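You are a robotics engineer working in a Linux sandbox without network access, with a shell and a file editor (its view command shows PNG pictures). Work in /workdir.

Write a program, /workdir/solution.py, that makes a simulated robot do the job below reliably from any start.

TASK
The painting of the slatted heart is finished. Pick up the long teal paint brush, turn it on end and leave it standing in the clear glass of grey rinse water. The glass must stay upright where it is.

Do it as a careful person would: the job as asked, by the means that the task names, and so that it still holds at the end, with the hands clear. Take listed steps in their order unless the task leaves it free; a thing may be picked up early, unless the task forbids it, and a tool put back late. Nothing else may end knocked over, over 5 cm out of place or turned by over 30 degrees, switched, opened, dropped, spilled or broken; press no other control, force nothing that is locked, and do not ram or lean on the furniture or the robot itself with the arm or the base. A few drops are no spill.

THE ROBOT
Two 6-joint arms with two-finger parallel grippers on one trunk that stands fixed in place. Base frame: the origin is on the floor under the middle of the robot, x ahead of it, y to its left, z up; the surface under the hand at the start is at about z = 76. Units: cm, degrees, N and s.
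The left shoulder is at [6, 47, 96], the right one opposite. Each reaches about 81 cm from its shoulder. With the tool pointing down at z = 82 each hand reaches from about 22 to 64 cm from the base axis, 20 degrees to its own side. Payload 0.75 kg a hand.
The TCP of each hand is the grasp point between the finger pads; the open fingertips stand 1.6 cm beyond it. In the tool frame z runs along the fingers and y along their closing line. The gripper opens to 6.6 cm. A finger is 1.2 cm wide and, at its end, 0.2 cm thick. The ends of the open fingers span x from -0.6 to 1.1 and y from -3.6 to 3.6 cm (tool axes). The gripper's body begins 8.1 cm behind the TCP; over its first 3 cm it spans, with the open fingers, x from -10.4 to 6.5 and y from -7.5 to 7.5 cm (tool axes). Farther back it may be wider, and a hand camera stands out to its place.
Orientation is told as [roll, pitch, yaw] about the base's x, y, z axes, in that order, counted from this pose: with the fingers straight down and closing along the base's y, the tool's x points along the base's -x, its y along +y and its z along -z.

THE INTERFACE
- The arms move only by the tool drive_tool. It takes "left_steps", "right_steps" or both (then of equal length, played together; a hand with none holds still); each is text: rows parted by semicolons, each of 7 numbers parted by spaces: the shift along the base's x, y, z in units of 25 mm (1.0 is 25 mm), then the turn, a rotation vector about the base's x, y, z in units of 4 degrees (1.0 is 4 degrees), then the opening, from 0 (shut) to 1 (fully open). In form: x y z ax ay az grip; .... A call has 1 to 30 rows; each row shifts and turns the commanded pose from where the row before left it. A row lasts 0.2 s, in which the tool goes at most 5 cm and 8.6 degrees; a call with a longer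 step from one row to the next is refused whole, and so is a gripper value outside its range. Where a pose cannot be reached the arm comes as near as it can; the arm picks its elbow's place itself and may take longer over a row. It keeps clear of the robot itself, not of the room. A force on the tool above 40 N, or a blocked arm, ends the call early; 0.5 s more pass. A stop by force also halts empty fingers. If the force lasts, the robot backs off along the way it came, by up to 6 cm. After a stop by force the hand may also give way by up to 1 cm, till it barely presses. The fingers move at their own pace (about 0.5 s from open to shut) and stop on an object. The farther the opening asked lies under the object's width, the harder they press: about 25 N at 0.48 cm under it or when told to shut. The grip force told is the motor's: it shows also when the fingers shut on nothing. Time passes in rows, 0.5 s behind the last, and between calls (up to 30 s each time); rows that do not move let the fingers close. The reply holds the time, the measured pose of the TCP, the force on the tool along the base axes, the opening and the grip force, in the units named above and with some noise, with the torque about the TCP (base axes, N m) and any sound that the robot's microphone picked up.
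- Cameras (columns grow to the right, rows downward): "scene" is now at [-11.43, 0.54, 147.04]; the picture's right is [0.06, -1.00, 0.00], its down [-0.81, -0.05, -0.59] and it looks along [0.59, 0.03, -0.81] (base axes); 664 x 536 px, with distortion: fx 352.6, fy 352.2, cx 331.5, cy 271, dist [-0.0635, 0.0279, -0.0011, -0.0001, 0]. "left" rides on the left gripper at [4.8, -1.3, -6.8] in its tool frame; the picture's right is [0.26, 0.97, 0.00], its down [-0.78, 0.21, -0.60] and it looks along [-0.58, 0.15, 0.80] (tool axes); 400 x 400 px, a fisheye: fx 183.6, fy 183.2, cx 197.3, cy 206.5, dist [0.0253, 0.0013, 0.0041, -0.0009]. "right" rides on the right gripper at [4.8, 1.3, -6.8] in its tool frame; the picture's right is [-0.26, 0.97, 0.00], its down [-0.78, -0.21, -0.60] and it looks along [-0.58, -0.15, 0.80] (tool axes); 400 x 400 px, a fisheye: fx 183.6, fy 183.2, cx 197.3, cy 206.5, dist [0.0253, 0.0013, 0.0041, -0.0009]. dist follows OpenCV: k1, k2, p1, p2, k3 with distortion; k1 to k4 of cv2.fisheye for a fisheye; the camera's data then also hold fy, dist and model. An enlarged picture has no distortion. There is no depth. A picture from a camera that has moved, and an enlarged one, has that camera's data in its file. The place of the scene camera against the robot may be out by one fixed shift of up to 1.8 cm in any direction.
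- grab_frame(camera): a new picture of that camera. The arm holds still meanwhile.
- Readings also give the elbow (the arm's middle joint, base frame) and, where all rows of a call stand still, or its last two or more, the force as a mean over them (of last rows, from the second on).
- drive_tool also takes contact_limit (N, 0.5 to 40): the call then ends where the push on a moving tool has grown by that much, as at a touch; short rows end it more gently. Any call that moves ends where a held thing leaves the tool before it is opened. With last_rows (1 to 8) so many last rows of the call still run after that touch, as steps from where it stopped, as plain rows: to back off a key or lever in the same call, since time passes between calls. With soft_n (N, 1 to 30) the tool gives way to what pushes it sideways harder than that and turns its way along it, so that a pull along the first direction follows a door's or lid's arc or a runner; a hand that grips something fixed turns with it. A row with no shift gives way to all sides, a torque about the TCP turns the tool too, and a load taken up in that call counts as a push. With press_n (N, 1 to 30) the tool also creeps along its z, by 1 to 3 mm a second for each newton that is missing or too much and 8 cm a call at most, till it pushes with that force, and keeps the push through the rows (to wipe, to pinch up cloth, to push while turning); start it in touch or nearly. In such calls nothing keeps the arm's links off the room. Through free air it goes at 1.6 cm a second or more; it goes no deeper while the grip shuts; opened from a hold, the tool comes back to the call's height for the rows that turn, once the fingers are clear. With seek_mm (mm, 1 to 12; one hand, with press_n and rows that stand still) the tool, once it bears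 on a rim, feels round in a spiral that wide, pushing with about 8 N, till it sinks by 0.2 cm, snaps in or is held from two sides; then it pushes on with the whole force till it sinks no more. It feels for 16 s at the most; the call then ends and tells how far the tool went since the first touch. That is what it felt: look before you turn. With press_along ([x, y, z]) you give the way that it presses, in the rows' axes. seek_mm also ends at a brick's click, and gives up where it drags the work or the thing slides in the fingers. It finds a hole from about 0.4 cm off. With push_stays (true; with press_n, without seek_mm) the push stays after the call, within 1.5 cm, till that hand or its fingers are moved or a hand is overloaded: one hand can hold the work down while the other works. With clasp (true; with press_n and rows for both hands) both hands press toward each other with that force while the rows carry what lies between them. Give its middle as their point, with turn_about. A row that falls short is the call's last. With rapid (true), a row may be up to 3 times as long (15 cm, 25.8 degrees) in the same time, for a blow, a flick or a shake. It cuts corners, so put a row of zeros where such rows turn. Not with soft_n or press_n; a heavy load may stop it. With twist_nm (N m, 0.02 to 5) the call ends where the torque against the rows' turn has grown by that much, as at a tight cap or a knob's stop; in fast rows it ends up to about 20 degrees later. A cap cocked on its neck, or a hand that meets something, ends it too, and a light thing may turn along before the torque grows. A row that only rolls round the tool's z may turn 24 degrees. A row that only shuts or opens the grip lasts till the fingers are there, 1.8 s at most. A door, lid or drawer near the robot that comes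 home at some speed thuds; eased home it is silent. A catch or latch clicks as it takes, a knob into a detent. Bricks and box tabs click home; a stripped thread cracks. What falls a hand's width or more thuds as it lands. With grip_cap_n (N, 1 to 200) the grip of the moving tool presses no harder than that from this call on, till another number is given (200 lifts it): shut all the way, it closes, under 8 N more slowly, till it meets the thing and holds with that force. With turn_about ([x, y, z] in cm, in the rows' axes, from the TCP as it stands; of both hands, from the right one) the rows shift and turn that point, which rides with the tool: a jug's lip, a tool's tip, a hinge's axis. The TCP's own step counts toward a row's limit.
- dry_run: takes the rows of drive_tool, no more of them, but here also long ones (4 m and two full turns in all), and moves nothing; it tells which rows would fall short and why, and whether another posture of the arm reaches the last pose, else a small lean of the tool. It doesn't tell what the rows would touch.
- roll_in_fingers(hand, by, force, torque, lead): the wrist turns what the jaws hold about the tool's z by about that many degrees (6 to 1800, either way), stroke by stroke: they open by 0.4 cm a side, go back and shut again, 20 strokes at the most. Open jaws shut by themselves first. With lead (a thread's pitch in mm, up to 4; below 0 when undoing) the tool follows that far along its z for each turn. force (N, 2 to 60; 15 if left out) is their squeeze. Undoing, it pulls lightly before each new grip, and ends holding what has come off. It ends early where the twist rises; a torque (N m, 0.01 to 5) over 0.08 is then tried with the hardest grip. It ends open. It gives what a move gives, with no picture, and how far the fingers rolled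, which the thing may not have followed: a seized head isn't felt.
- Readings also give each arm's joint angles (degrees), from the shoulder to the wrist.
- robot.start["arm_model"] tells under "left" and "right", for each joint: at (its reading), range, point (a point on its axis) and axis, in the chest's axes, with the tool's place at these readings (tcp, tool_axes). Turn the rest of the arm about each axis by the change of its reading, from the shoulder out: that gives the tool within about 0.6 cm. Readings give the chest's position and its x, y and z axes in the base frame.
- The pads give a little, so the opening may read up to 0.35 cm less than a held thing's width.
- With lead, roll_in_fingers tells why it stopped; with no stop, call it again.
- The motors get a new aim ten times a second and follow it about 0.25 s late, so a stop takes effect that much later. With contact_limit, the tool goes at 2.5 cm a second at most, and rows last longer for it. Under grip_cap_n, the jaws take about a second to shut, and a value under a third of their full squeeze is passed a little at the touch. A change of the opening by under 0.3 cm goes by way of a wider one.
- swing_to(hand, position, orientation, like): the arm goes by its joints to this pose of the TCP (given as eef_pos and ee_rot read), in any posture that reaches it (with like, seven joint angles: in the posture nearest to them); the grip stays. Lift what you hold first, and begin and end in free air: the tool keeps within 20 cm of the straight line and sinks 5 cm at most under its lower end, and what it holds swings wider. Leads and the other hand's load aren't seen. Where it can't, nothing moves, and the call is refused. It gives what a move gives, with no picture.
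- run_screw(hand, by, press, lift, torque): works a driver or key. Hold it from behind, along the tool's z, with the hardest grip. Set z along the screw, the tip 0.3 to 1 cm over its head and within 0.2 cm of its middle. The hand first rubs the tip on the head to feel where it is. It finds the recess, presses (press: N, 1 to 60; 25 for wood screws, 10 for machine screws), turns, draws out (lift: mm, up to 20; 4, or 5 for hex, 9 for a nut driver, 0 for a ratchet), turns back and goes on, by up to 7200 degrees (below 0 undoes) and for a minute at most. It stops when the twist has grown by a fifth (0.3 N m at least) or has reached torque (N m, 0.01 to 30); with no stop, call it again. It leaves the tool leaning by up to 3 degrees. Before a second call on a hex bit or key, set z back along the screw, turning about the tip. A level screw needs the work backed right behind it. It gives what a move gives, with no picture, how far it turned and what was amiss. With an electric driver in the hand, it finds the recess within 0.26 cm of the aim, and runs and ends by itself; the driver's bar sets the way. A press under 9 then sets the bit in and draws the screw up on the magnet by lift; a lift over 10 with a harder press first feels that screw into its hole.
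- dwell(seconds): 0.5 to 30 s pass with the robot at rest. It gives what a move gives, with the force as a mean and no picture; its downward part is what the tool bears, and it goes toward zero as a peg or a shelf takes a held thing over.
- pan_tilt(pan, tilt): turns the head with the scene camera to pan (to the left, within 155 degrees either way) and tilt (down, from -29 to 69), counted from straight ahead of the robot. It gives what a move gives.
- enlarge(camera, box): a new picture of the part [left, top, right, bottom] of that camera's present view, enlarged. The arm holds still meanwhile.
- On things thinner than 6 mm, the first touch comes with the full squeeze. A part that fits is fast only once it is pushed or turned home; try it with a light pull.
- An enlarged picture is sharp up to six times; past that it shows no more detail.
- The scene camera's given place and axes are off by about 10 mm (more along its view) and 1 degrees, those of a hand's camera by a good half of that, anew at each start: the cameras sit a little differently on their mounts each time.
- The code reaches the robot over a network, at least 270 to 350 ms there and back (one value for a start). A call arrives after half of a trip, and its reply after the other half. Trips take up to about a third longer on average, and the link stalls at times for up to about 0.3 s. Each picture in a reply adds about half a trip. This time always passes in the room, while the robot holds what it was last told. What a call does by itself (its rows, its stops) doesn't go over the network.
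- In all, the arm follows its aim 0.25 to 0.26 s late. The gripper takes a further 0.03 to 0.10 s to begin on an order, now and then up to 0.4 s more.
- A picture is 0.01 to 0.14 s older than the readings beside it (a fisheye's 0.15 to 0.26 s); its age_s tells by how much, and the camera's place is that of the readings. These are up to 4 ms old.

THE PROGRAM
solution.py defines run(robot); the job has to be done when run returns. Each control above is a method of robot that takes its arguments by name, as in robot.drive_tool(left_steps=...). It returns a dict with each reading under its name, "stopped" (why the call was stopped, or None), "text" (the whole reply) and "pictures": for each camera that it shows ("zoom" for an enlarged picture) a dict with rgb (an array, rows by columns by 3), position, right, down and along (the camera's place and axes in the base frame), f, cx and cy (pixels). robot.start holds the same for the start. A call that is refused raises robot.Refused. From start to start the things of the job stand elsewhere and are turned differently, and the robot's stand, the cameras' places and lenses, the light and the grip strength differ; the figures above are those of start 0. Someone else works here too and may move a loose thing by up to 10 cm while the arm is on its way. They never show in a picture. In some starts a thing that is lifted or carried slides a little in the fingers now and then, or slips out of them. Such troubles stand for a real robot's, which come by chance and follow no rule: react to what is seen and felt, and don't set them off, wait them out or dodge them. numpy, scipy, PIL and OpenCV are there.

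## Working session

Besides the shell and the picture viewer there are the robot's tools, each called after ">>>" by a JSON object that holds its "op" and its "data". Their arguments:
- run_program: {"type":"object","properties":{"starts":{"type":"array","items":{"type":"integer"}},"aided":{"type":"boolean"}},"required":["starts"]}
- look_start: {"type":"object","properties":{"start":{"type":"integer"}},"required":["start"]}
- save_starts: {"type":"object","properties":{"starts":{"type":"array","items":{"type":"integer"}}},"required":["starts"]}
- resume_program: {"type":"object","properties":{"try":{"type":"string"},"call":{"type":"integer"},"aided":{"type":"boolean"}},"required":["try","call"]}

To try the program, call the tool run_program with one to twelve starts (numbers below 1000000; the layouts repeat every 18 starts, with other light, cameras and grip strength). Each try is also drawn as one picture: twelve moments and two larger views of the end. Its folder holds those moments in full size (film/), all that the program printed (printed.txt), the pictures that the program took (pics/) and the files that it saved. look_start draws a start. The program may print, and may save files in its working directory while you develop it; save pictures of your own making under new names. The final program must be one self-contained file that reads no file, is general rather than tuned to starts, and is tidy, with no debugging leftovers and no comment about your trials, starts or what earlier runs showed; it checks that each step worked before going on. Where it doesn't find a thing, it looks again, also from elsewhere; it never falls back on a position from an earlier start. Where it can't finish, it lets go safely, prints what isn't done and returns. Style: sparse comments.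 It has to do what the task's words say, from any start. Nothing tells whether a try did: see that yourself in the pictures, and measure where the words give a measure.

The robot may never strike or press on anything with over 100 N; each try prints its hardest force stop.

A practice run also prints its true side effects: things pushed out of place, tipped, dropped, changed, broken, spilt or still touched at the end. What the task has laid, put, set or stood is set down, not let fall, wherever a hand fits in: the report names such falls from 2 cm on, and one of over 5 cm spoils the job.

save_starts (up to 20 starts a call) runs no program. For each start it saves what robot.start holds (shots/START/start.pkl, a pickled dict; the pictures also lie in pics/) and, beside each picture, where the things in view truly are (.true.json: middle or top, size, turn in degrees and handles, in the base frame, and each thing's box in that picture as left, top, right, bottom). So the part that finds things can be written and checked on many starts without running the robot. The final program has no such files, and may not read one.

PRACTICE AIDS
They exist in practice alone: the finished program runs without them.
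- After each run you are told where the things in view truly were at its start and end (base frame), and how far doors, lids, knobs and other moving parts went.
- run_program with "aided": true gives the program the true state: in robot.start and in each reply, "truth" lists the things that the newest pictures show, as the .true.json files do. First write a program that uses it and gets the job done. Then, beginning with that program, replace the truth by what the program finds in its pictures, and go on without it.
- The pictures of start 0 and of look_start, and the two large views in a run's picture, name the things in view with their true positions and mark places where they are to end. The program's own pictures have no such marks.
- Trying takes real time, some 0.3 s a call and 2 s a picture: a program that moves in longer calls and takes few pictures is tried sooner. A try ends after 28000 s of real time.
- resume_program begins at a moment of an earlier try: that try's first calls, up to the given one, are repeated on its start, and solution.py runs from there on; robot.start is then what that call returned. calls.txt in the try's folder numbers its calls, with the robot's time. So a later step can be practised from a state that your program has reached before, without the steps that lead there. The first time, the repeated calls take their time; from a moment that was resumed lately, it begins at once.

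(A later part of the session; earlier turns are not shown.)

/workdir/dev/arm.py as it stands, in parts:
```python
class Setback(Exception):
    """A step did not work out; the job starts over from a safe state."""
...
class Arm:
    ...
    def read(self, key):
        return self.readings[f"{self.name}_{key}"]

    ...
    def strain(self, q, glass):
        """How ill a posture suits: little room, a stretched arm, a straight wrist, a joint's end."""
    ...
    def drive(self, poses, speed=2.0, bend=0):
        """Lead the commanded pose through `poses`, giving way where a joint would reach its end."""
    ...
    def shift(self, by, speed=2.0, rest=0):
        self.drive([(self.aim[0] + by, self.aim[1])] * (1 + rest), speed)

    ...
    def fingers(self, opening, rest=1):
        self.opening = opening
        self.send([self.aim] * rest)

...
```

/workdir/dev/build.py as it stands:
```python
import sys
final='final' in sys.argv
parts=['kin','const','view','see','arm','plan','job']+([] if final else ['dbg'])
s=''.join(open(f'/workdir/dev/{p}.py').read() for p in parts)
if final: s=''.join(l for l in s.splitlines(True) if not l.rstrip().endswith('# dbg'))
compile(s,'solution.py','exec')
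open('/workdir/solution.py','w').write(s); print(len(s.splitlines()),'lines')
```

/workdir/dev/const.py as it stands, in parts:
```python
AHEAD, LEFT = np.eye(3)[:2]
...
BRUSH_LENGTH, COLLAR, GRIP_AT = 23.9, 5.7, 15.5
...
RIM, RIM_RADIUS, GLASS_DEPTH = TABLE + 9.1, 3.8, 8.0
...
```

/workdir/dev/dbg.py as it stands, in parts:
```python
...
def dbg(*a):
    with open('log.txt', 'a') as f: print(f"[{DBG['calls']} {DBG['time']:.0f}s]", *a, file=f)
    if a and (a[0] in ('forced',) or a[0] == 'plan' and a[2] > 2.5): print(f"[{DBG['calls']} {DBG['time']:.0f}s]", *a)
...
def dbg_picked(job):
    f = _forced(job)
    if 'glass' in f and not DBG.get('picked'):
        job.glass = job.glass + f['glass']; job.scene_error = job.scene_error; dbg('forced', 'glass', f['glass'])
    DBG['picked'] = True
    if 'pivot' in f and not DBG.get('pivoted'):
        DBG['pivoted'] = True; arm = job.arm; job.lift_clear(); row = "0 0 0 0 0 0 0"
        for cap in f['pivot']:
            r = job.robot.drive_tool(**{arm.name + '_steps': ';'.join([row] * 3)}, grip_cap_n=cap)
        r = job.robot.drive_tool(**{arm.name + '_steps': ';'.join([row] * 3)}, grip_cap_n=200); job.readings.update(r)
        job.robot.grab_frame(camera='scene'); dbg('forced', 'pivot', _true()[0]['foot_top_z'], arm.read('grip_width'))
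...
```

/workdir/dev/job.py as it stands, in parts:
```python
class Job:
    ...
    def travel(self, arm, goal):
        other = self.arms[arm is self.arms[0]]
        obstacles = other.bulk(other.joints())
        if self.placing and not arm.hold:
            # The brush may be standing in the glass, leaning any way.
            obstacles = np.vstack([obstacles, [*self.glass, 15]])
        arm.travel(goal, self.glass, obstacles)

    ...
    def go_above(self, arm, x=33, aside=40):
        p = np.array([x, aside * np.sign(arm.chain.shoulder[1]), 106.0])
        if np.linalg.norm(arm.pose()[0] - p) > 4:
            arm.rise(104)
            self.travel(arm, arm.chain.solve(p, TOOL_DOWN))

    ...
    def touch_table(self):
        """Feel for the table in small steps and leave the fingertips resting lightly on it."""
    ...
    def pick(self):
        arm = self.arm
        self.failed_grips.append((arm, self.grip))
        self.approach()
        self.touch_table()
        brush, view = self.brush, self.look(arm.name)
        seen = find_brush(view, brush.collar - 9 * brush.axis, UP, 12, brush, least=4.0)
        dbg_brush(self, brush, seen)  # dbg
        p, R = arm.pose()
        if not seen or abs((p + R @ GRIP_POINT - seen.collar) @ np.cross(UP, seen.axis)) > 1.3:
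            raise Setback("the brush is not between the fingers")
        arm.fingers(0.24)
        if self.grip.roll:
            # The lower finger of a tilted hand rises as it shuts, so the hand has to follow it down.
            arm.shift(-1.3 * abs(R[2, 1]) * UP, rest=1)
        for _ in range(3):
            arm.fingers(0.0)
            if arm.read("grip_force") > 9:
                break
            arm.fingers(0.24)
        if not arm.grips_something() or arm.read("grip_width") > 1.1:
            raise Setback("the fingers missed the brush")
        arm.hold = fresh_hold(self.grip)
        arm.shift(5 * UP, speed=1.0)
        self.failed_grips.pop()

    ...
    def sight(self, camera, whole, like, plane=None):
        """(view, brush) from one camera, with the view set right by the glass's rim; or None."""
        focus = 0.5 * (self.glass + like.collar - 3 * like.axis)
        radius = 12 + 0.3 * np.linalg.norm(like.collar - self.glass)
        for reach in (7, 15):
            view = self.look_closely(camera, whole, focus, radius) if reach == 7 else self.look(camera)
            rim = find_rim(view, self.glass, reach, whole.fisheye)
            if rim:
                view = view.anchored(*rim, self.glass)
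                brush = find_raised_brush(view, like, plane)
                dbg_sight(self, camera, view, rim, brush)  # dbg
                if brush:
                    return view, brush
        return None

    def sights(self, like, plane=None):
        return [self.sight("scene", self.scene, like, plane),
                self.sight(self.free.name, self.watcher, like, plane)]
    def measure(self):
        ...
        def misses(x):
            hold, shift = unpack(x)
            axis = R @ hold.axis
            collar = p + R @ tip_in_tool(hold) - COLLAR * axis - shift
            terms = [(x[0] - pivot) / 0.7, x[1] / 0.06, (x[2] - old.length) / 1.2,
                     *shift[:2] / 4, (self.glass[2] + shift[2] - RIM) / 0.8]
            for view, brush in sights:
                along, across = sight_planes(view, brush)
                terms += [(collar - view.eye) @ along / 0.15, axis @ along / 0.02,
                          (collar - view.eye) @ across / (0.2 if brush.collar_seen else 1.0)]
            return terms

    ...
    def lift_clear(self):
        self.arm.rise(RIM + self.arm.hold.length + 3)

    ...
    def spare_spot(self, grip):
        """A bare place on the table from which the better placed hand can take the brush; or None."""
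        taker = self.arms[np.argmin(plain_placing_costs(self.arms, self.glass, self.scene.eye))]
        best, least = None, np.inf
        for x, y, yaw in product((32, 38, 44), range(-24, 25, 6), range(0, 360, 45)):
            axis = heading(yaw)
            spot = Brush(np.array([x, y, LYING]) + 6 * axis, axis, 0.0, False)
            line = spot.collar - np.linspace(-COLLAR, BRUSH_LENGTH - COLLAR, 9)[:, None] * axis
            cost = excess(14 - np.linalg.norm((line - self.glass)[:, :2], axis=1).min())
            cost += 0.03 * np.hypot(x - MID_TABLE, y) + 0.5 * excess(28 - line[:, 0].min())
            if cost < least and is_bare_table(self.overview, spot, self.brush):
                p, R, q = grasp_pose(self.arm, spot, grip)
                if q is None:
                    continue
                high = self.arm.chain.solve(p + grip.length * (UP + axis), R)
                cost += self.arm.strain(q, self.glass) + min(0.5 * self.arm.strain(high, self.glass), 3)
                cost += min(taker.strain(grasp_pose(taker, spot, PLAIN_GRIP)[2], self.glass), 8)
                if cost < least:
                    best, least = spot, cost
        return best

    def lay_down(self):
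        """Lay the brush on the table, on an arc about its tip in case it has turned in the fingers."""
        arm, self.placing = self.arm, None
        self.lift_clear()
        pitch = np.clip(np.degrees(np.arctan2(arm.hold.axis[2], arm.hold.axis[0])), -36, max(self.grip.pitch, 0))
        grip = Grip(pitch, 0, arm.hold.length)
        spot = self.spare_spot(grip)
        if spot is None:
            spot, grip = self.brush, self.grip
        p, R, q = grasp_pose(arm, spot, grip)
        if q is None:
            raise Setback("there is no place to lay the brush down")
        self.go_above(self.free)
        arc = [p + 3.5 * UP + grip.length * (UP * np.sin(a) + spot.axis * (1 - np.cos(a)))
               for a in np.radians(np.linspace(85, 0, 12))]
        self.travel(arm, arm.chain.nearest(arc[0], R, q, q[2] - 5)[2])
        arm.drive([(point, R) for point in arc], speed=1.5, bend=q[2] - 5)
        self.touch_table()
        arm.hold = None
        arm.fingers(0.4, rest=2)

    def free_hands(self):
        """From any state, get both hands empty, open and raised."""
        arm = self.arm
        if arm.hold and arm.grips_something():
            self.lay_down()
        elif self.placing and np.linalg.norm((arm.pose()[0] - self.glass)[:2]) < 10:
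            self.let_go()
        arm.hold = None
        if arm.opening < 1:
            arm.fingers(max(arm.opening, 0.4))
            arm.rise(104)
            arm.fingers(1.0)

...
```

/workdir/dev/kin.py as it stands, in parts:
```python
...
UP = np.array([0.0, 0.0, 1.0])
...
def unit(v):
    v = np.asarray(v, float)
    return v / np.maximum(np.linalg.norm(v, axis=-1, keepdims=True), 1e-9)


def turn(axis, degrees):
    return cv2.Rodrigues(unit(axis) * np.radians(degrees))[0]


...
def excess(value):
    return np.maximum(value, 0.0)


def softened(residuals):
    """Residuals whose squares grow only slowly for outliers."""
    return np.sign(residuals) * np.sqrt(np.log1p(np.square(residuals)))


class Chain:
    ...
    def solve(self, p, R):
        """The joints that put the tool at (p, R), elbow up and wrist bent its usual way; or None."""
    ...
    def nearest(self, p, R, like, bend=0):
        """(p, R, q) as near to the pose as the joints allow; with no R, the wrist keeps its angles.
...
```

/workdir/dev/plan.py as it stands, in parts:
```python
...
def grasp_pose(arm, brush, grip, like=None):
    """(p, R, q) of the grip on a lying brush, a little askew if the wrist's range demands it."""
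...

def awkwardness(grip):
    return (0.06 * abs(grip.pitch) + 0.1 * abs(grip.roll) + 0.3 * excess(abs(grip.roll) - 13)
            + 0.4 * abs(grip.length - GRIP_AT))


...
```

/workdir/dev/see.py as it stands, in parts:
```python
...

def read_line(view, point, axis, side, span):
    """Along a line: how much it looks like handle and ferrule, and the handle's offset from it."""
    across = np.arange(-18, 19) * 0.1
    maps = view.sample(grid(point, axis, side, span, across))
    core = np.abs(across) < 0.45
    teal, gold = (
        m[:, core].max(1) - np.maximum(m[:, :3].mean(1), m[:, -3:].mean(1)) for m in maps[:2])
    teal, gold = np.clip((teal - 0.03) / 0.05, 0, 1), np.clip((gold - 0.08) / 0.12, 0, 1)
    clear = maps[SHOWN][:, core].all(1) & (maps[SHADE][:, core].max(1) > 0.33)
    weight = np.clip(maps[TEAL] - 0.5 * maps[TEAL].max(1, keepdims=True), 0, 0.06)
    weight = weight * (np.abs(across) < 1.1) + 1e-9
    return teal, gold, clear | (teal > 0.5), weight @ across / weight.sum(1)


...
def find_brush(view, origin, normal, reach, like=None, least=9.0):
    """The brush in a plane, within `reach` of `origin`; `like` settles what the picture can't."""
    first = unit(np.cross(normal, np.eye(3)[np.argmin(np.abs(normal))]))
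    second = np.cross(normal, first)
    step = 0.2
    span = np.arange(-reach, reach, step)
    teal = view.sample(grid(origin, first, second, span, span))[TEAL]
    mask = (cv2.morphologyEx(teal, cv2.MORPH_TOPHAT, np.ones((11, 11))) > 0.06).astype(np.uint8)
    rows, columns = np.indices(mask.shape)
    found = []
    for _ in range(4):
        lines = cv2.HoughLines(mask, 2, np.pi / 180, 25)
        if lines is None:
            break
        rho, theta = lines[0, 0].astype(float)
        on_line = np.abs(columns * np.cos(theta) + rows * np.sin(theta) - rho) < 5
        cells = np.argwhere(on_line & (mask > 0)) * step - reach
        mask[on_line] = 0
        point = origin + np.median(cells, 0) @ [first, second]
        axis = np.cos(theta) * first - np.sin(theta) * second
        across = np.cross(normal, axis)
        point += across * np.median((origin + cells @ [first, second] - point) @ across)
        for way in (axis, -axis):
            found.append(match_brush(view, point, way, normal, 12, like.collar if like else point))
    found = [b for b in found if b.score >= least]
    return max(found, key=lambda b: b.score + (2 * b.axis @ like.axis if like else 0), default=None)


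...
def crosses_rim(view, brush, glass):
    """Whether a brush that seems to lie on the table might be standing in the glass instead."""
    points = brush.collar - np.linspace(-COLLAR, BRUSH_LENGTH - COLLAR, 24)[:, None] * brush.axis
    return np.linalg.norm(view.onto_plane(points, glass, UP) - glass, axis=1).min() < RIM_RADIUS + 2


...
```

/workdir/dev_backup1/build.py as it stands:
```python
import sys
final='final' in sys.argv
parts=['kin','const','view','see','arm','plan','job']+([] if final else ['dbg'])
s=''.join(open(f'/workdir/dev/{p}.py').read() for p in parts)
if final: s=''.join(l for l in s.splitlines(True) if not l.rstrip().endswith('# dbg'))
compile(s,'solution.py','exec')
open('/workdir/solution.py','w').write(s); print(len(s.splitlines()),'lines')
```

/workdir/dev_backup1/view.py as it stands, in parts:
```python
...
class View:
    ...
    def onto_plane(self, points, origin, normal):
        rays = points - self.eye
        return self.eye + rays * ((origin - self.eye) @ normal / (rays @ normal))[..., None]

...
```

View /tmp/m.png

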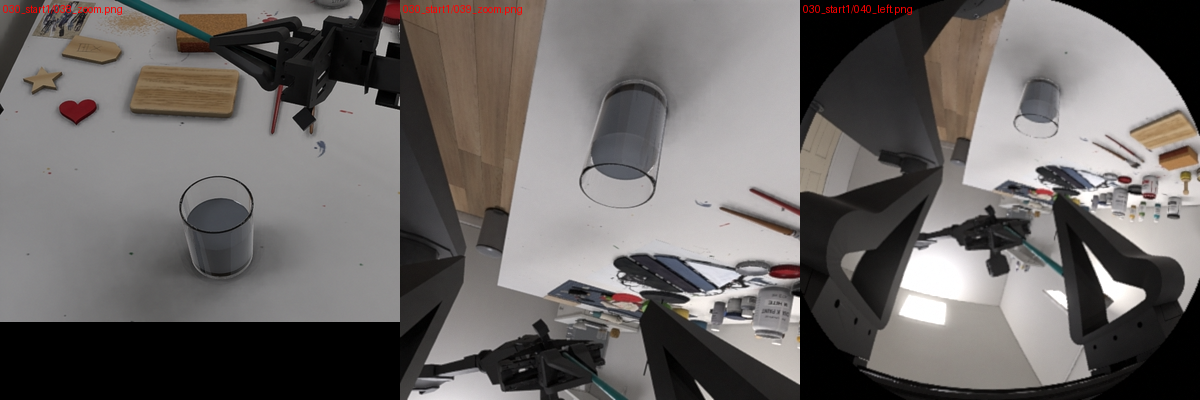

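```bash
cd /workdir/dev; python3 - <<'E'
s=open('plan.py').read()
s=s.replace('''def awkwardness(''','''def laying_arc(p, R, spot, grip):
    """Poses down to just above (p, R), slanted so that a dangling brush meets the table flat."""
    slant, poses = min(55, 60 - grip.pitch), []
    for angle in np.radians(np.linspace(85, 0, 12)):
        up, forward = (grip.length + 1) * np.array([np.sin(angle), 1 - np.cos(angle)])
        poses.append((p + (3 + up) * UP + forward * spot.axis, R @ turn(LEFT, slant * min(up / 7, 1))))
    return poses


def awkwardness(''')
open('plan.py','w').write(s)
s=open('job.py').read()
s=s.replace('''                high = self.arm.chain.solve(p + grip.length * (UP + axis), R)
                cost += self.arm.strain(q, self.glass) + min(0.5 * self.arm.strain(high, self.glass), 3)
''','''                cost += self.arm.strain(q, self.glass)
                for pose in laying_arc(p, R, spot, grip)[:9:4]:
                    cost += min(0.3 * self.arm.strain(self.arm.chain.solve(*pose), self.glass), 3)
''')
a=s.index("    def lay_down"); b=s.index("    def free_hands")
s=s[:a]+'''    def lay_down(self):
        arm, self.placing = self.arm, None
        self.lift_clear()
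        grip = self.grip._replace(roll=0)
        spot = self.spare_spot(grip)
        if spot is None:
            spot, grip = self.brush, self.grip
        p, R, q = grasp_pose(arm, spot, grip)
        if q is None:
            raise Setback("there is no place to lay the brush down")
        self.go_above(self.free)
        arc = laying_arc(p, R, spot, grip)
        for pose in arc[::-1]:
            q = arm.chain.nearest(*pose, q, 40)[2]
        dbg('lay', spot.collar - 6.25 * spot.axis, spot.axis, q)  # dbg
        self.travel(arm, q)
        arm.drive(arc, speed=1.2, bend=40)
        self.touch_table()
        arm.hold = None
        arm.fingers(0.4, rest=2)

'''+s[b:]
s=s.replace('''        for reach in (7, 15):
''','''        found = []
        for reach in (7, 15):
''').replace('''                if brush:
                    return view, brush
        return None
''','''                if brush:
                    found.append((view, brush))
                    if brush.score > 10:
                        break
        return max(found, key=lambda sight: sight[1].score, default=None)
''')
s=s.replace('''                terms += [(collar - view.eye) @ along / 0.15, axis @ along / 0.02,
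                          (collar - view.eye) @ across / (0.2 if brush.collar_seen else 1.0)]
''','''                slide = (collar - view.eye) @ across
                terms += [(collar - view.eye) @ along / 0.15, axis @ along / 0.02,
                          slide / 0.2 if brush.collar_seen else softened(slide)]
''')
s=s.replace('''        arm.shift(5 * UP, speed=1.0)
        self.failed''','''        gaps = (brush_line(seen) - self.glass) * [1, 1, 0]
        gap = min(gaps, key=np.linalg.norm)
        arm.shift(5 * UP + unit(gap) * excess(RIM_RADIUS + 3 - np.linalg.norm(gap)), speed=1.0)
        self.failed''')
s=s.replace("line = spot.collar - np.linspace(-COLLAR, BRUSH_LENGTH - COLLAR, 9)[:, None] * axis","line = brush_line(spot)")
open('job.py','w').write(s)
s=open('see.py').read()
s=s.replace('''def read_line(''','''def brush_line(brush):
    return brush.collar - np.linspace(-COLLAR, BRUSH_LENGTH - COLLAR, 24)[:, None] * brush.axis


def read_line(''')
s=s.replace('''    points = brush.collar - np.linspace(-COLLAR, BRUSH_LENGTH - COLLAR, 24)[:, None] * brush.axis
    return np.linalg.norm(view.onto_plane(points, glass, UP) - glass, axis=1).min() < RIM_RADIUS + 2''','''    points = view.onto_plane(brush_line(brush), glass, UP)
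    return np.linalg.norm(points - glass, axis=1).min() < RIM_RADIUS + 2''')
open('see.py','w').write(s)
import re
s=open('dbg.py').read()
s=re.sub(r"FORCE = \{.*?\}\ndef","FORCE = {(41.2,13.2): dict(pivot=[1]), (40.0,12.7): dict(pivot=[1], direct=False, grip=(0,0,15.5)), (40.3,10.6): dict(pivot=[1.3]), (32.6,19.9): dict(pivot=[1.5]), (52.0,31.6): dict(pivot=[1]), (45.7,16.6): dict(pivot=[1.5])}\ndef",s,flags=re.S)
open('dbg.py','w').write(s)
E
python3 build.py
```

```text
1259 lines
```

>>> {"op": "run_program", "data": {"starts": [1,2,3,4,9,0,17], "aided": true}}

```text
start 1: the program ran to its end; ended at 101 s after 67 calls; force stops 0; side effects: none; picture: runs/031_start1/film.png
truly, at the start (base frame, cm): teal flat brush middle [38.0, -10.4, 76.4], turned 139.0 degrees; rinse glass middle [41.2, 13.2, 80.6], turned -104.0 degrees
truly, at the end (base frame, cm): teal flat brush middle [40.6, 9.0, 86.7], turned 83.0 degrees; rinse glass middle [41.2, 13.2, 80.6], turned -104.0 degrees; small wooden heart middle [62.9, 36.0, 76.3], turned -80.0 degrees; pine plaque middle [68.0, 22.0, 76.6], turned -90.0 degrees; wooden star middle [69.3, 42.6, 76.3], turned -70.0 degrees
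[25 38s] forced pivot [92.9, 112.3] 0.7
The brush stands in the glass.

start 2: the program ran to its end; ended at 202 s after 115 calls; force stops 0; side effects: none; picture: runs/031_start2/film.png
truly, at the start (base frame, cm): teal flat brush middle [42.7, -15.9, 76.4], turned 4.0 degrees; rinse glass middle [40.0, 12.7, 80.6], turned 31.0 degrees
truly, at the end (base frame, cm): teal flat brush middle [44.4, 11.3, 87.3], turned 165.0 degrees; rinse glass middle [40.0, 12.7, 80.6], turned 31.0 degrees; small wooden heart middle [62.9, 46.0, 76.3], turned -80.0 degrees; pine plaque middle [68.0, 32.0, 76.6], turned -90.0 degrees
[4 7s] forced (Grip(pitch=0, roll=0, length=15.5), False)
Setback: the brush is not between the fingers
[24 46s] forced (Grip(pitch=0, roll=0, length=15.5), False)
[46 82s] forced pivot [86.9, 110.9] 0.61
Setback: the brush has to be laid down and gripped anew
The brush stands in the glass.

start 3: the program ran to its end; ended at 123 s after 83 calls; force stops 0; side effects: none; picture: runs/031_start3/film.png
truly, at the start (base frame, cm): teal flat brush middle [37.0, -18.7, 76.4], turned -116.0 degrees; rinse glass middle [40.3, 10.6, 80.6], turned 13.0 degrees; pine plaque middle [58.0, 22.0, 76.6], turned -90.0 degrees; fine brush middle [59.9, 9.1, 76.4], turned -2.0 degrees; small wooden heart middle [52.9, 36.0, 76.3], turned -80.0 degrees; wide brush middle [61.0, 4.6, 76.5], turned 2.0 degrees
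truly, at the end (base frame, cm): teal flat brush middle [44.9, 10.6, 87.4], turned -179.0 degrees; rinse glass middle [40.3, 10.6, 80.6], turned 13.0 degrees; small wooden heart middle [52.9, 36.0, 76.3], turned -80.0 degrees; pine plaque middle [58.0, 22.0, 76.6], turned -90.0 degrees; wide brush middle [61.0, 4.6, 76.5], turned 2.0 degrees; fine brush middle [59.9, 9.1, 76.4], turned -2.0 degrees; wooden star middle [59.3, 42.6, 76.3], turned -70.0 degrees; wooden tag middle [66.0, 37.0, 76.3], turned -102.0 degrees; sanding block middle [70.0, 20.0, 77.4], turned -85.0 degrees; white paint lid middle [73.4, -10.3, 76.6], turned -90.0 degrees
Setback: right arm: stopped in row 7 (right hand): the held thing left the tool; the commanded pose is now the measured one
The brush stands in the glass.

start 4: the program ran to its end; ended at 94 s after 62 calls; force stops 0; side effects: none; picture: runs/031_start4/film.png
truly, at the start (base frame, cm): teal flat brush middle [32.5, -10.7, 76.4], turned -75.0 degrees; rinse glass middle [32.6, 19.9, 80.6], turned -139.0 degrees; fine brush middle [59.9, 9.1, 76.4], turned -2.0 degrees; wide brush middle [61.0, 4.6, 76.5], turned 2.0 degrees
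truly, at the end (base frame, cm): teal flat brush middle [37.2, 19.4, 87.3], turned 176.0 degrees; rinse glass middle [32.6, 19.9, 80.6], turned -139.0 degrees; fine brush middle [59.9, 9.1, 76.4], turned -2.0 degrees; pine plaque middle [58.0, 22.0, 76.6], turned -90.0 degrees; wide brush middle [61.0, 4.6, 76.5], turned 2.0 degrees; small wooden heart middle [52.9, 36.0, 76.3], turned -80.0 degrees; wooden star middle [59.3, 42.6, 76.3], turned -70.0 degrees
[25 41s] forced pivot [103.3, 105.0] 0.58
The brush stands in the glass.

start 9: the program ran to its end; ended at 94 s after 56 calls; force stops 0; side effects: none; picture: runs/031_start9/film.png
truly, at the start (base frame, cm): teal flat brush middle [34.3, 9.3, 76.4], turned -29.0 degrees; rinse glass middle [52.0, 31.6, 80.6], turned 101.0 degrees; small wooden heart middle [57.9, 51.0, 76.3], turned -80.0 degrees; pine plaque middle [63.0, 37.0, 76.6], turned -90.0 degrees
truly, at the end (base frame, cm): teal flat brush middle [55.9, 34.0, 87.3], turned -147.0 degrees; rinse glass middle [52.0, 31.6, 80.6], turned 101.0 degrees; small wooden heart middle [57.9, 51.0, 76.3], turned -80.0 degrees; pine plaque middle [63.0, 37.0, 76.6], turned -90.0 degrees; wooden star middle [64.3, 57.6, 76.3], turned -70.0 degrees; wooden tag middle [71.0, 52.0, 76.3], turned -102.0 degrees; sanding block middle [75.0, 35.0, 77.4], turned -85.0 degrees; fine brush middle [64.9, 24.1, 76.4], turned -2.0 degrees; paint-clogged sandpaper middle [78.5, 58.5, 76.0]; slatted wooden heart middle [72.9, -11.8, 76.4], turned 154.0 degrees; wide brush middle [66.0, 19.6, 76.5], turned 2.0 degrees
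[25 44s] forced pivot [101.6, 104.4] 0.68
The brush stands in the glass.

start 0: the program ran to its end; ended at 133 s after 83 calls; force stops 0; side effects: none; picture: runs/031_start0/film.png
truly, at the start (base frame, cm): teal flat brush middle [50.6, -24.2, 76.4], turned 92.0 degrees; rinse glass middle [45.7, 16.6, 80.6], turned -152.0 degrees
truly, at the end (base frame, cm): teal flat brush middle [47.3, 12.6, 86.8], turned 118.0 degrees; rinse glass middle [45.7, 16.6, 80.6], turned -152.0 degrees; small wooden heart middle [62.9, 36.0, 76.3], turned -80.0 degrees; wooden star middle [69.3, 42.6, 76.3], turned -70.0 degrees; fine brush middle [69.9, 9.1, 76.4], turned -2.0 degrees; wide brush middle [71.0, 4.6, 76.5], turned 2.0 degrees; pine plaque middle [68.0, 22.0, 76.6], turned -90.0 degrees; wooden tag middle [76.0, 37.0, 76.3], turned -102.0 degrees
[4 7s] plan ('right', Grip(pitch=12, roll=0, length=15.5), np.True_) 2.9
Setback: the brush is not between the fingers
[23 42s] plan ('right', Grip(pitch=12, roll=0, length=15.5), np.True_) 3.1
[43 74s] forced pivot [101.0, 102.9] 0.66
The brush stands in the glass.

start 17: the program ran to its end; ended at 233 s after 129 calls; force stops 0; side effects: none; picture: runs/031_start17/film.png
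truly, at the start (base frame, cm): teal flat brush middle [31.7, -13.2, 76.4], turned 70.0 degrees; rinse glass middle [35.5, 29.5, 80.6], turned 82.0 degrees
truly, at the end (base frame, cm): teal flat brush middle [39.1, 31.7, 86.8], turned -152.0 degrees; rinse glass middle [35.5, 29.5, 80.6], turned 82.0 degrees; small wooden heart middle [52.9, 46.0, 76.3], turned -80.0 degrees; fine brush middle [59.9, 19.0, 76.4], turned -2.0 degrees; wide brush middle [61.0, 14.6, 76.5], turned 2.0 degrees; wooden star middle [59.3, 52.6, 76.3], turned -70.0 degrees; pine plaque middle [58.0, 32.0, 76.6], turned -90.0 degrees; wooden tag middle [66.0, 47.0, 76.3], turned -102.0 degrees
[4 8s] plan ('right', Grip(pitch=0, roll=0, length=15.5), np.False_) 5.7
Setback: the brush is not between the fingers
[21 40s] plan ('right', Grip(pitch=0, roll=0, length=15.5), np.False_) 5.6
Setback: the brush has to be laid down and gripped anew
Setback: right arm: stopped in row 9 (right hand): the held thing left the tool; the commanded pose is now the measured one
[45 85s] plan ('right', Grip(pitch=0, roll=0, length=15.5), np.False_) 5.5
Setback: the brush has to be laid down and gripped anew
The brush stands in the glass.
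```

```bash
cd /workdir; grep -A12 " lay " runs/031_start2/log.txt | cut -c1-190 | head -14; echo; grep -A4 " lay " runs/031_start17/log.txt | cut -c1-190 | tail -6; grep "table view" runs/031_start2/log.txt | cut -c1-120
```

```text
[46 82s] lay [43.75 -6.   76.4 ] [1. 0. 0.] [  51.27   38.78   64.97  -55.78   50.63 -101.52]
[46 82s] travel right rise 0 room [5.0, 5.0, 5.0, 5.0, 5.0] [[43, -9, 104], [46, -8, 102], [49, -8, 100], [52, -7, 99], [55, -6, 97]] [  51.27   38.78   64.97  -55.78   50.63 -101.52]
[47 86s]    mv right [54.91 -5.95 97.24] lag [-0.36  0.05  0.14] [-1.  2. -1.] F [0.4, 2.5, 5.2] w 0.61 21.3 [52, 39, 63, -53, 53, -104] 
[48 93s]    mv right [39.84 -6.21 80.62] lag [-0.36 -0.21 -0.03] [-2.  1.  0.] F [-13.8, -15.1, 1.7] w 0.61 21.3 [50, 47, 66, 0, 69, -130] 
[49 95s]    mv right [39.97 -6.15 78.93] lag [-0.23 -0.15  0.18] [-1.  1.  0.] F [-2.7, -1.6, 4.8] w 0.6 20.6 [50, 48, 66, 0, 67, -130] 
[50 96s]    mv right [39.96 -6.12 78.59] lag [-0.24 -0.12  0.19] [-1.  1.  0.] F [-2.3, -1.4, 5.4] w 0.6 21.1 [50, 49, 66, 0, 66, -130] 
[51 97s]    mv right [40.   -6.12 78.31] lag [-0.2  -0.12  0.26] [-1.  1.  0.] F [1.5, 2.0, 6.2] w 0.6 20.9 [50, 49, 66, 0, 66, -130] 
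[52 98s]    mv right [40.01 -6.13 77.97] lag [-0.19 -0.13  0.27] [-1.  1.  0.] F [0.2, 1.7, 6.2] w 0.6 21.0 [50, 49, 66, 0, 66, -130] 
[53 100s]    mv right [40.02 -6.13 77.72] lag [-0.18 -0.13  0.37] [-1.  1.  0.] F [1.9, 2.6, 5.2] w 0.6 20.8 [50, 50, 66, 0, 65, -130] 
[54 101s]    mv right [40.02 -6.11 77.57] lag [-0.18 -0.11  0.57] [-1.  1.  0.] F [4.1, 5.0, 11.4] w 0.6 21.4 [50, 50, 66, 0, 65, -130] 
[55 102s]    mv right [40.01 -6.12 77.57] lag [-0.19 -0.12 -0.03] [-1.  1.  0.] F [2.2, 4.3, 4.6] w 0.6 20.6 [50, 50, 66, 0, 65, -130] 
[56 104s]    mv right [40.   -6.09 77.58] lag [-0.2  -0.09 -0.02] [-1.  1.  0.] F [-1.2, -1.3, -0.8] w 2.57 0.2 [50, 50, 66, 0, 65, -130] 
[57 106s]    mv right [40.   -6.09 77.58] lag [-0.2  -0.09 -0.02] [-1.  1.  0.] F [-0.3, -1.7, -0.3] w 2.57 0.0 [50, 50, 66, 0, 65, -130] 

[62 117s] lay [32.   -0.25 76.4 ] [0. 1. 0.] [ 58.16  31.94  77.02  53.87  32.38 111.2 ]
[62 117s] travel right rise 0 room [5.0, 5.0, 5.0, 5.0, 4.2] [[38, -9, 104], [39, -4, 102], [38, 1, 100], [36, 6, 99], [32, 11, 97]] [ 58.16  31.94  77.02  53.87  32.38 111.2 ]
[63 121s]    mv right [32.22 11.16 97.17] lag [ 0.21 -0.1   0.08] [-0.  0. -0.] F [2.5, 2.7, 5.3] w 0.66 29.0 [58, 32, 77, 54, 33, 112] 
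[64 127s]    mv right [31.79 -4.33 80.38] lag [-0.21 -0.53 -0.27] [0. 0. 0.] F [-10.7, -17.5, 1.4] w 0.66 28.3 [59, 40, 80, 0, 60, 148] 
[65 129s]    mv right [31.81 -4.23 78.81] lag [-0.19 -0.43 -0.17] [-0.  0.  0.] F [-4.7, -8.8, 4.6] w 0.66 29.1 [59, 42, 80, 0, 59, 148] 
[4 7s]   table view 1 (array([ 44.79, -15.37,  76.4 ]), 4, 20.8) None
[24 46s]   table view 2 (array([43.08, -7.64, 76.4 ]), 27, 20.9) None
[62 119s]   table view 3 (array([44.6 , -6.45, 76.4 ]), 0, 20.9) None
```

View /workdir/runs/031_start2/film.png

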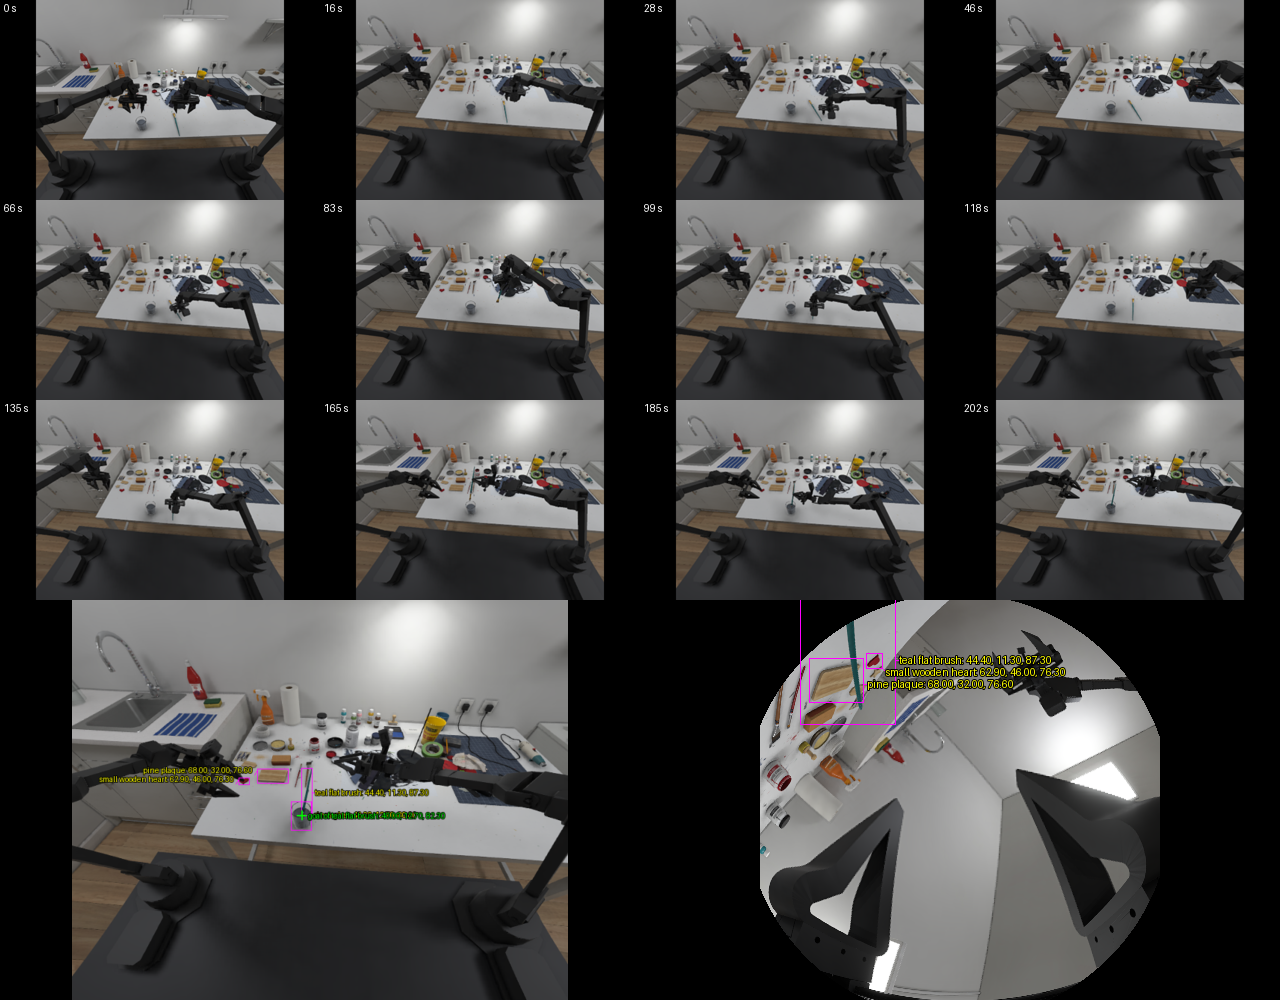

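```bash
cd /workdir/dev; python3 - <<'E'
import re
s=open('dbg.py').read()
s=re.sub(r"FORCE = \{.*?\}\ndef","FORCE = {k: dict(pivot=[1, 1]) for k in [(41.2,13.2),(40.0,12.7),(52.0,31.6),(45.7,16.6),(32.5,8.2),(23.4,10.2)]}\ndef",s,flags=re.S)
s=s.replace("row = \"0 0 0 0 0 0 0\"","row = \"0 0 0 0 0 0 0\"; shake = '0 0 1 0 0 0 0;0 0 -1 0 0 0 0;' + row")
s=s.replace("';'.join([row] * 3)}, grip_cap_n=cap)","shake}, grip_cap_n=cap)")
open('dbg.py','w').write(s)
E
python3 build.py
```

```text
1259 lines
```

>>> {"op": "run_program", "data": {"starts": [1,2,9,0,6,16], "aided": true}}

```text
start 1: the program ran to its end; ended at 105 s after 68 calls; force stops 0; side effects: none; picture: runs/032_start1/film.png
truly, at the start (base frame, cm): teal flat brush middle [38.0, -10.4, 76.4], turned 139.0 degrees; rinse glass middle [41.2, 13.2, 80.6], turned -104.0 degrees
truly, at the end (base frame, cm): teal flat brush middle [40.3, 9.1, 86.7], turned 79.0 degrees; rinse glass middle [41.2, 13.2, 80.6], turned -104.0 degrees; small wooden heart middle [62.9, 36.0, 76.3], turned -80.0 degrees; pine plaque middle [68.0, 22.0, 76.6], turned -90.0 degrees; wooden star middle [69.3, 42.6, 76.3], turned -70.0 degrees
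[27 42s] forced pivot [92.9, 111.4] 0.7
The brush stands in the glass.

start 2: the program ran to its end; ended at 279 s after 152 calls; force stops 0; side effects: none; picture: runs/032_start2/film.png
truly, at the start (base frame, cm): teal flat brush middle [42.7, -15.9, 76.4], turned 4.0 degrees; rinse glass middle [40.0, 12.7, 80.6], turned 31.0 degrees
truly, at the end (base frame, cm): teal flat brush middle [44.2, 12.7, 86.7], turned 179.0 degrees; rinse glass middle [40.0, 12.7, 80.6], turned 31.0 degrees; small wooden heart middle [62.9, 46.0, 76.3], turned -80.0 degrees; pine plaque middle [68.0, 32.0, 76.6], turned -90.0 degrees
Setback: the brush is not between the fingers
[47 83s] forced pivot [87.4, 111.3] 0.59
Setback: the glass is out of reach with the brush held this way
Setback: right arm: stopped in row 2 (right hand): the held thing left the tool; the commanded pose is now the measured one
The brush stands in the glass.

start 9: the program ran to its end; ended at 109 s after 66 calls; force stops 0; side effects: none; picture: runs/032_start9/film.png
truly, at the start (base frame, cm): teal flat brush middle [34.3, 9.3, 76.4], turned -29.0 degrees; rinse glass middle [52.0, 31.6, 80.6], turned 101.0 degrees; small wooden heart middle [57.9, 51.0, 76.3], turned -80.0 degrees; pine plaque middle [63.0, 37.0, 76.6], turned -90.0 degrees
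truly, at the end (base frame, cm): teal flat brush middle [52.4, 35.8, 86.9], turned -104.0 degrees; rinse glass middle [52.0, 31.6, 80.6], turned 101.0 degrees; small wooden heart middle [57.9, 51.0, 76.3], turned -80.0 degrees; pine plaque middle [63.0, 37.0, 76.6], turned -90.0 degrees; wooden star middle [64.3, 57.6, 76.3], turned -70.0 degrees; wooden tag middle [71.0, 52.0, 76.3], turned -102.0 degrees; fine brush middle [64.9, 24.1, 76.4], turned -2.0 degrees; sanding block middle [75.0, 35.0, 77.4], turned -85.0 degrees; slatted wooden heart middle [72.9, -11.8, 76.4], turned 154.0 degrees; wide brush middle [66.0, 19.6, 76.5], turned 2.0 degrees
[26 47s] forced pivot [91.6, 110.9] 0.66
The brush stands in the glass.

start 0: the program ran to its end; ended at 207 s after 118 calls; force stops 0; side effects: none; picture: runs/032_start0/film.png
truly, at the start (base frame, cm): teal flat brush middle [50.6, -24.2, 76.4], turned 92.0 degrees; rinse glass middle [45.7, 16.6, 80.6], turned -152.0 degrees
truly, at the end (base frame, cm): teal flat brush middle [49.8, 17.9, 86.9], turned -171.0 degrees; rinse glass middle [45.7, 16.6, 80.6], turned -152.0 degrees; small wooden heart middle [62.9, 36.0, 76.3], turned -80.0 degrees; pine plaque middle [68.0, 22.0, 76.6], turned -90.0 degrees; fine brush middle [69.9, 9.1, 76.4], turned -2.0 degrees; wide brush middle [71.0, 4.6, 76.5], turned 2.0 degrees; wooden star middle [69.3, 42.6, 76.3], turned -70.0 degrees; wooden tag middle [76.0, 37.0, 76.3], turned -102.0 degrees
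[4 8s] plan ('right', Grip(pitch=12, roll=0, length=15.5), np.True_) 2.9
[24 42s] forced pivot [90.4, 112.6] 0.69
Setback: the glass is out of reach with the brush held this way
The brush stands in the glass.

start 6: the program ran to its end; ended at 93 s after 56 calls; force stops 0; side effects: none; picture: runs/032_start6/film.png
truly, at the start (base frame, cm): teal flat brush middle [34.5, -11.9, 76.4], turned 57.0 degrees; rinse glass middle [32.5, 8.2, 80.6], turned 22.0 degrees
truly, at the end (base frame, cm): teal flat brush middle [37.1, 8.7, 87.3], turned -170.0 degrees; rinse glass middle [32.5, 8.2, 80.6], turned 22.0 degrees; fine brush middle [64.9, 4.1, 76.4], turned -2.0 degrees; wide brush middle [66.0, -0.4, 76.5], turned 2.0 degrees; small wooden heart middle [57.9, 31.0, 76.3], turned -80.0 degrees; pine plaque middle [63.0, 17.0, 76.6], turned -90.0 degrees
[24 41s] forced pivot [102.5, 104.7] 0.67
The brush stands in the glass.

start 16: the program ran to its end; ended at 93 s after 58 calls; force stops 0; side effects: none; picture: runs/032_start16/film.png
truly, at the start (base frame, cm): teal flat brush middle [36.4, -12.9, 76.4], turned 130.0 degrees; rinse glass middle [23.4, 10.2, 80.6], turned -84.0 degrees; pine plaque middle [58.0, 22.0, 76.6], turned -90.0 degrees; fine brush middle [59.9, 9.0, 76.4], turned -2.0 degrees; wide brush middle [61.0, 4.6, 76.5], turned 2.0 degrees; small wooden heart middle [52.9, 36.0, 76.3], turned -80.0 degrees
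truly, at the end (base frame, cm): teal flat brush middle [27.4, 12.4, 87.3], turned -150.0 degrees; rinse glass middle [23.4, 10.2, 80.6], turned -84.0 degrees; fine brush middle [59.9, 9.0, 76.4], turned -2.0 degrees; wide brush middle [61.0, 4.6, 76.5], turned 2.0 degrees; pine plaque middle [58.0, 22.0, 76.6], turned -90.0 degrees
[25 40s] forced pivot [103.3, 104.6] 0.64
The brush stands in the glass.
```

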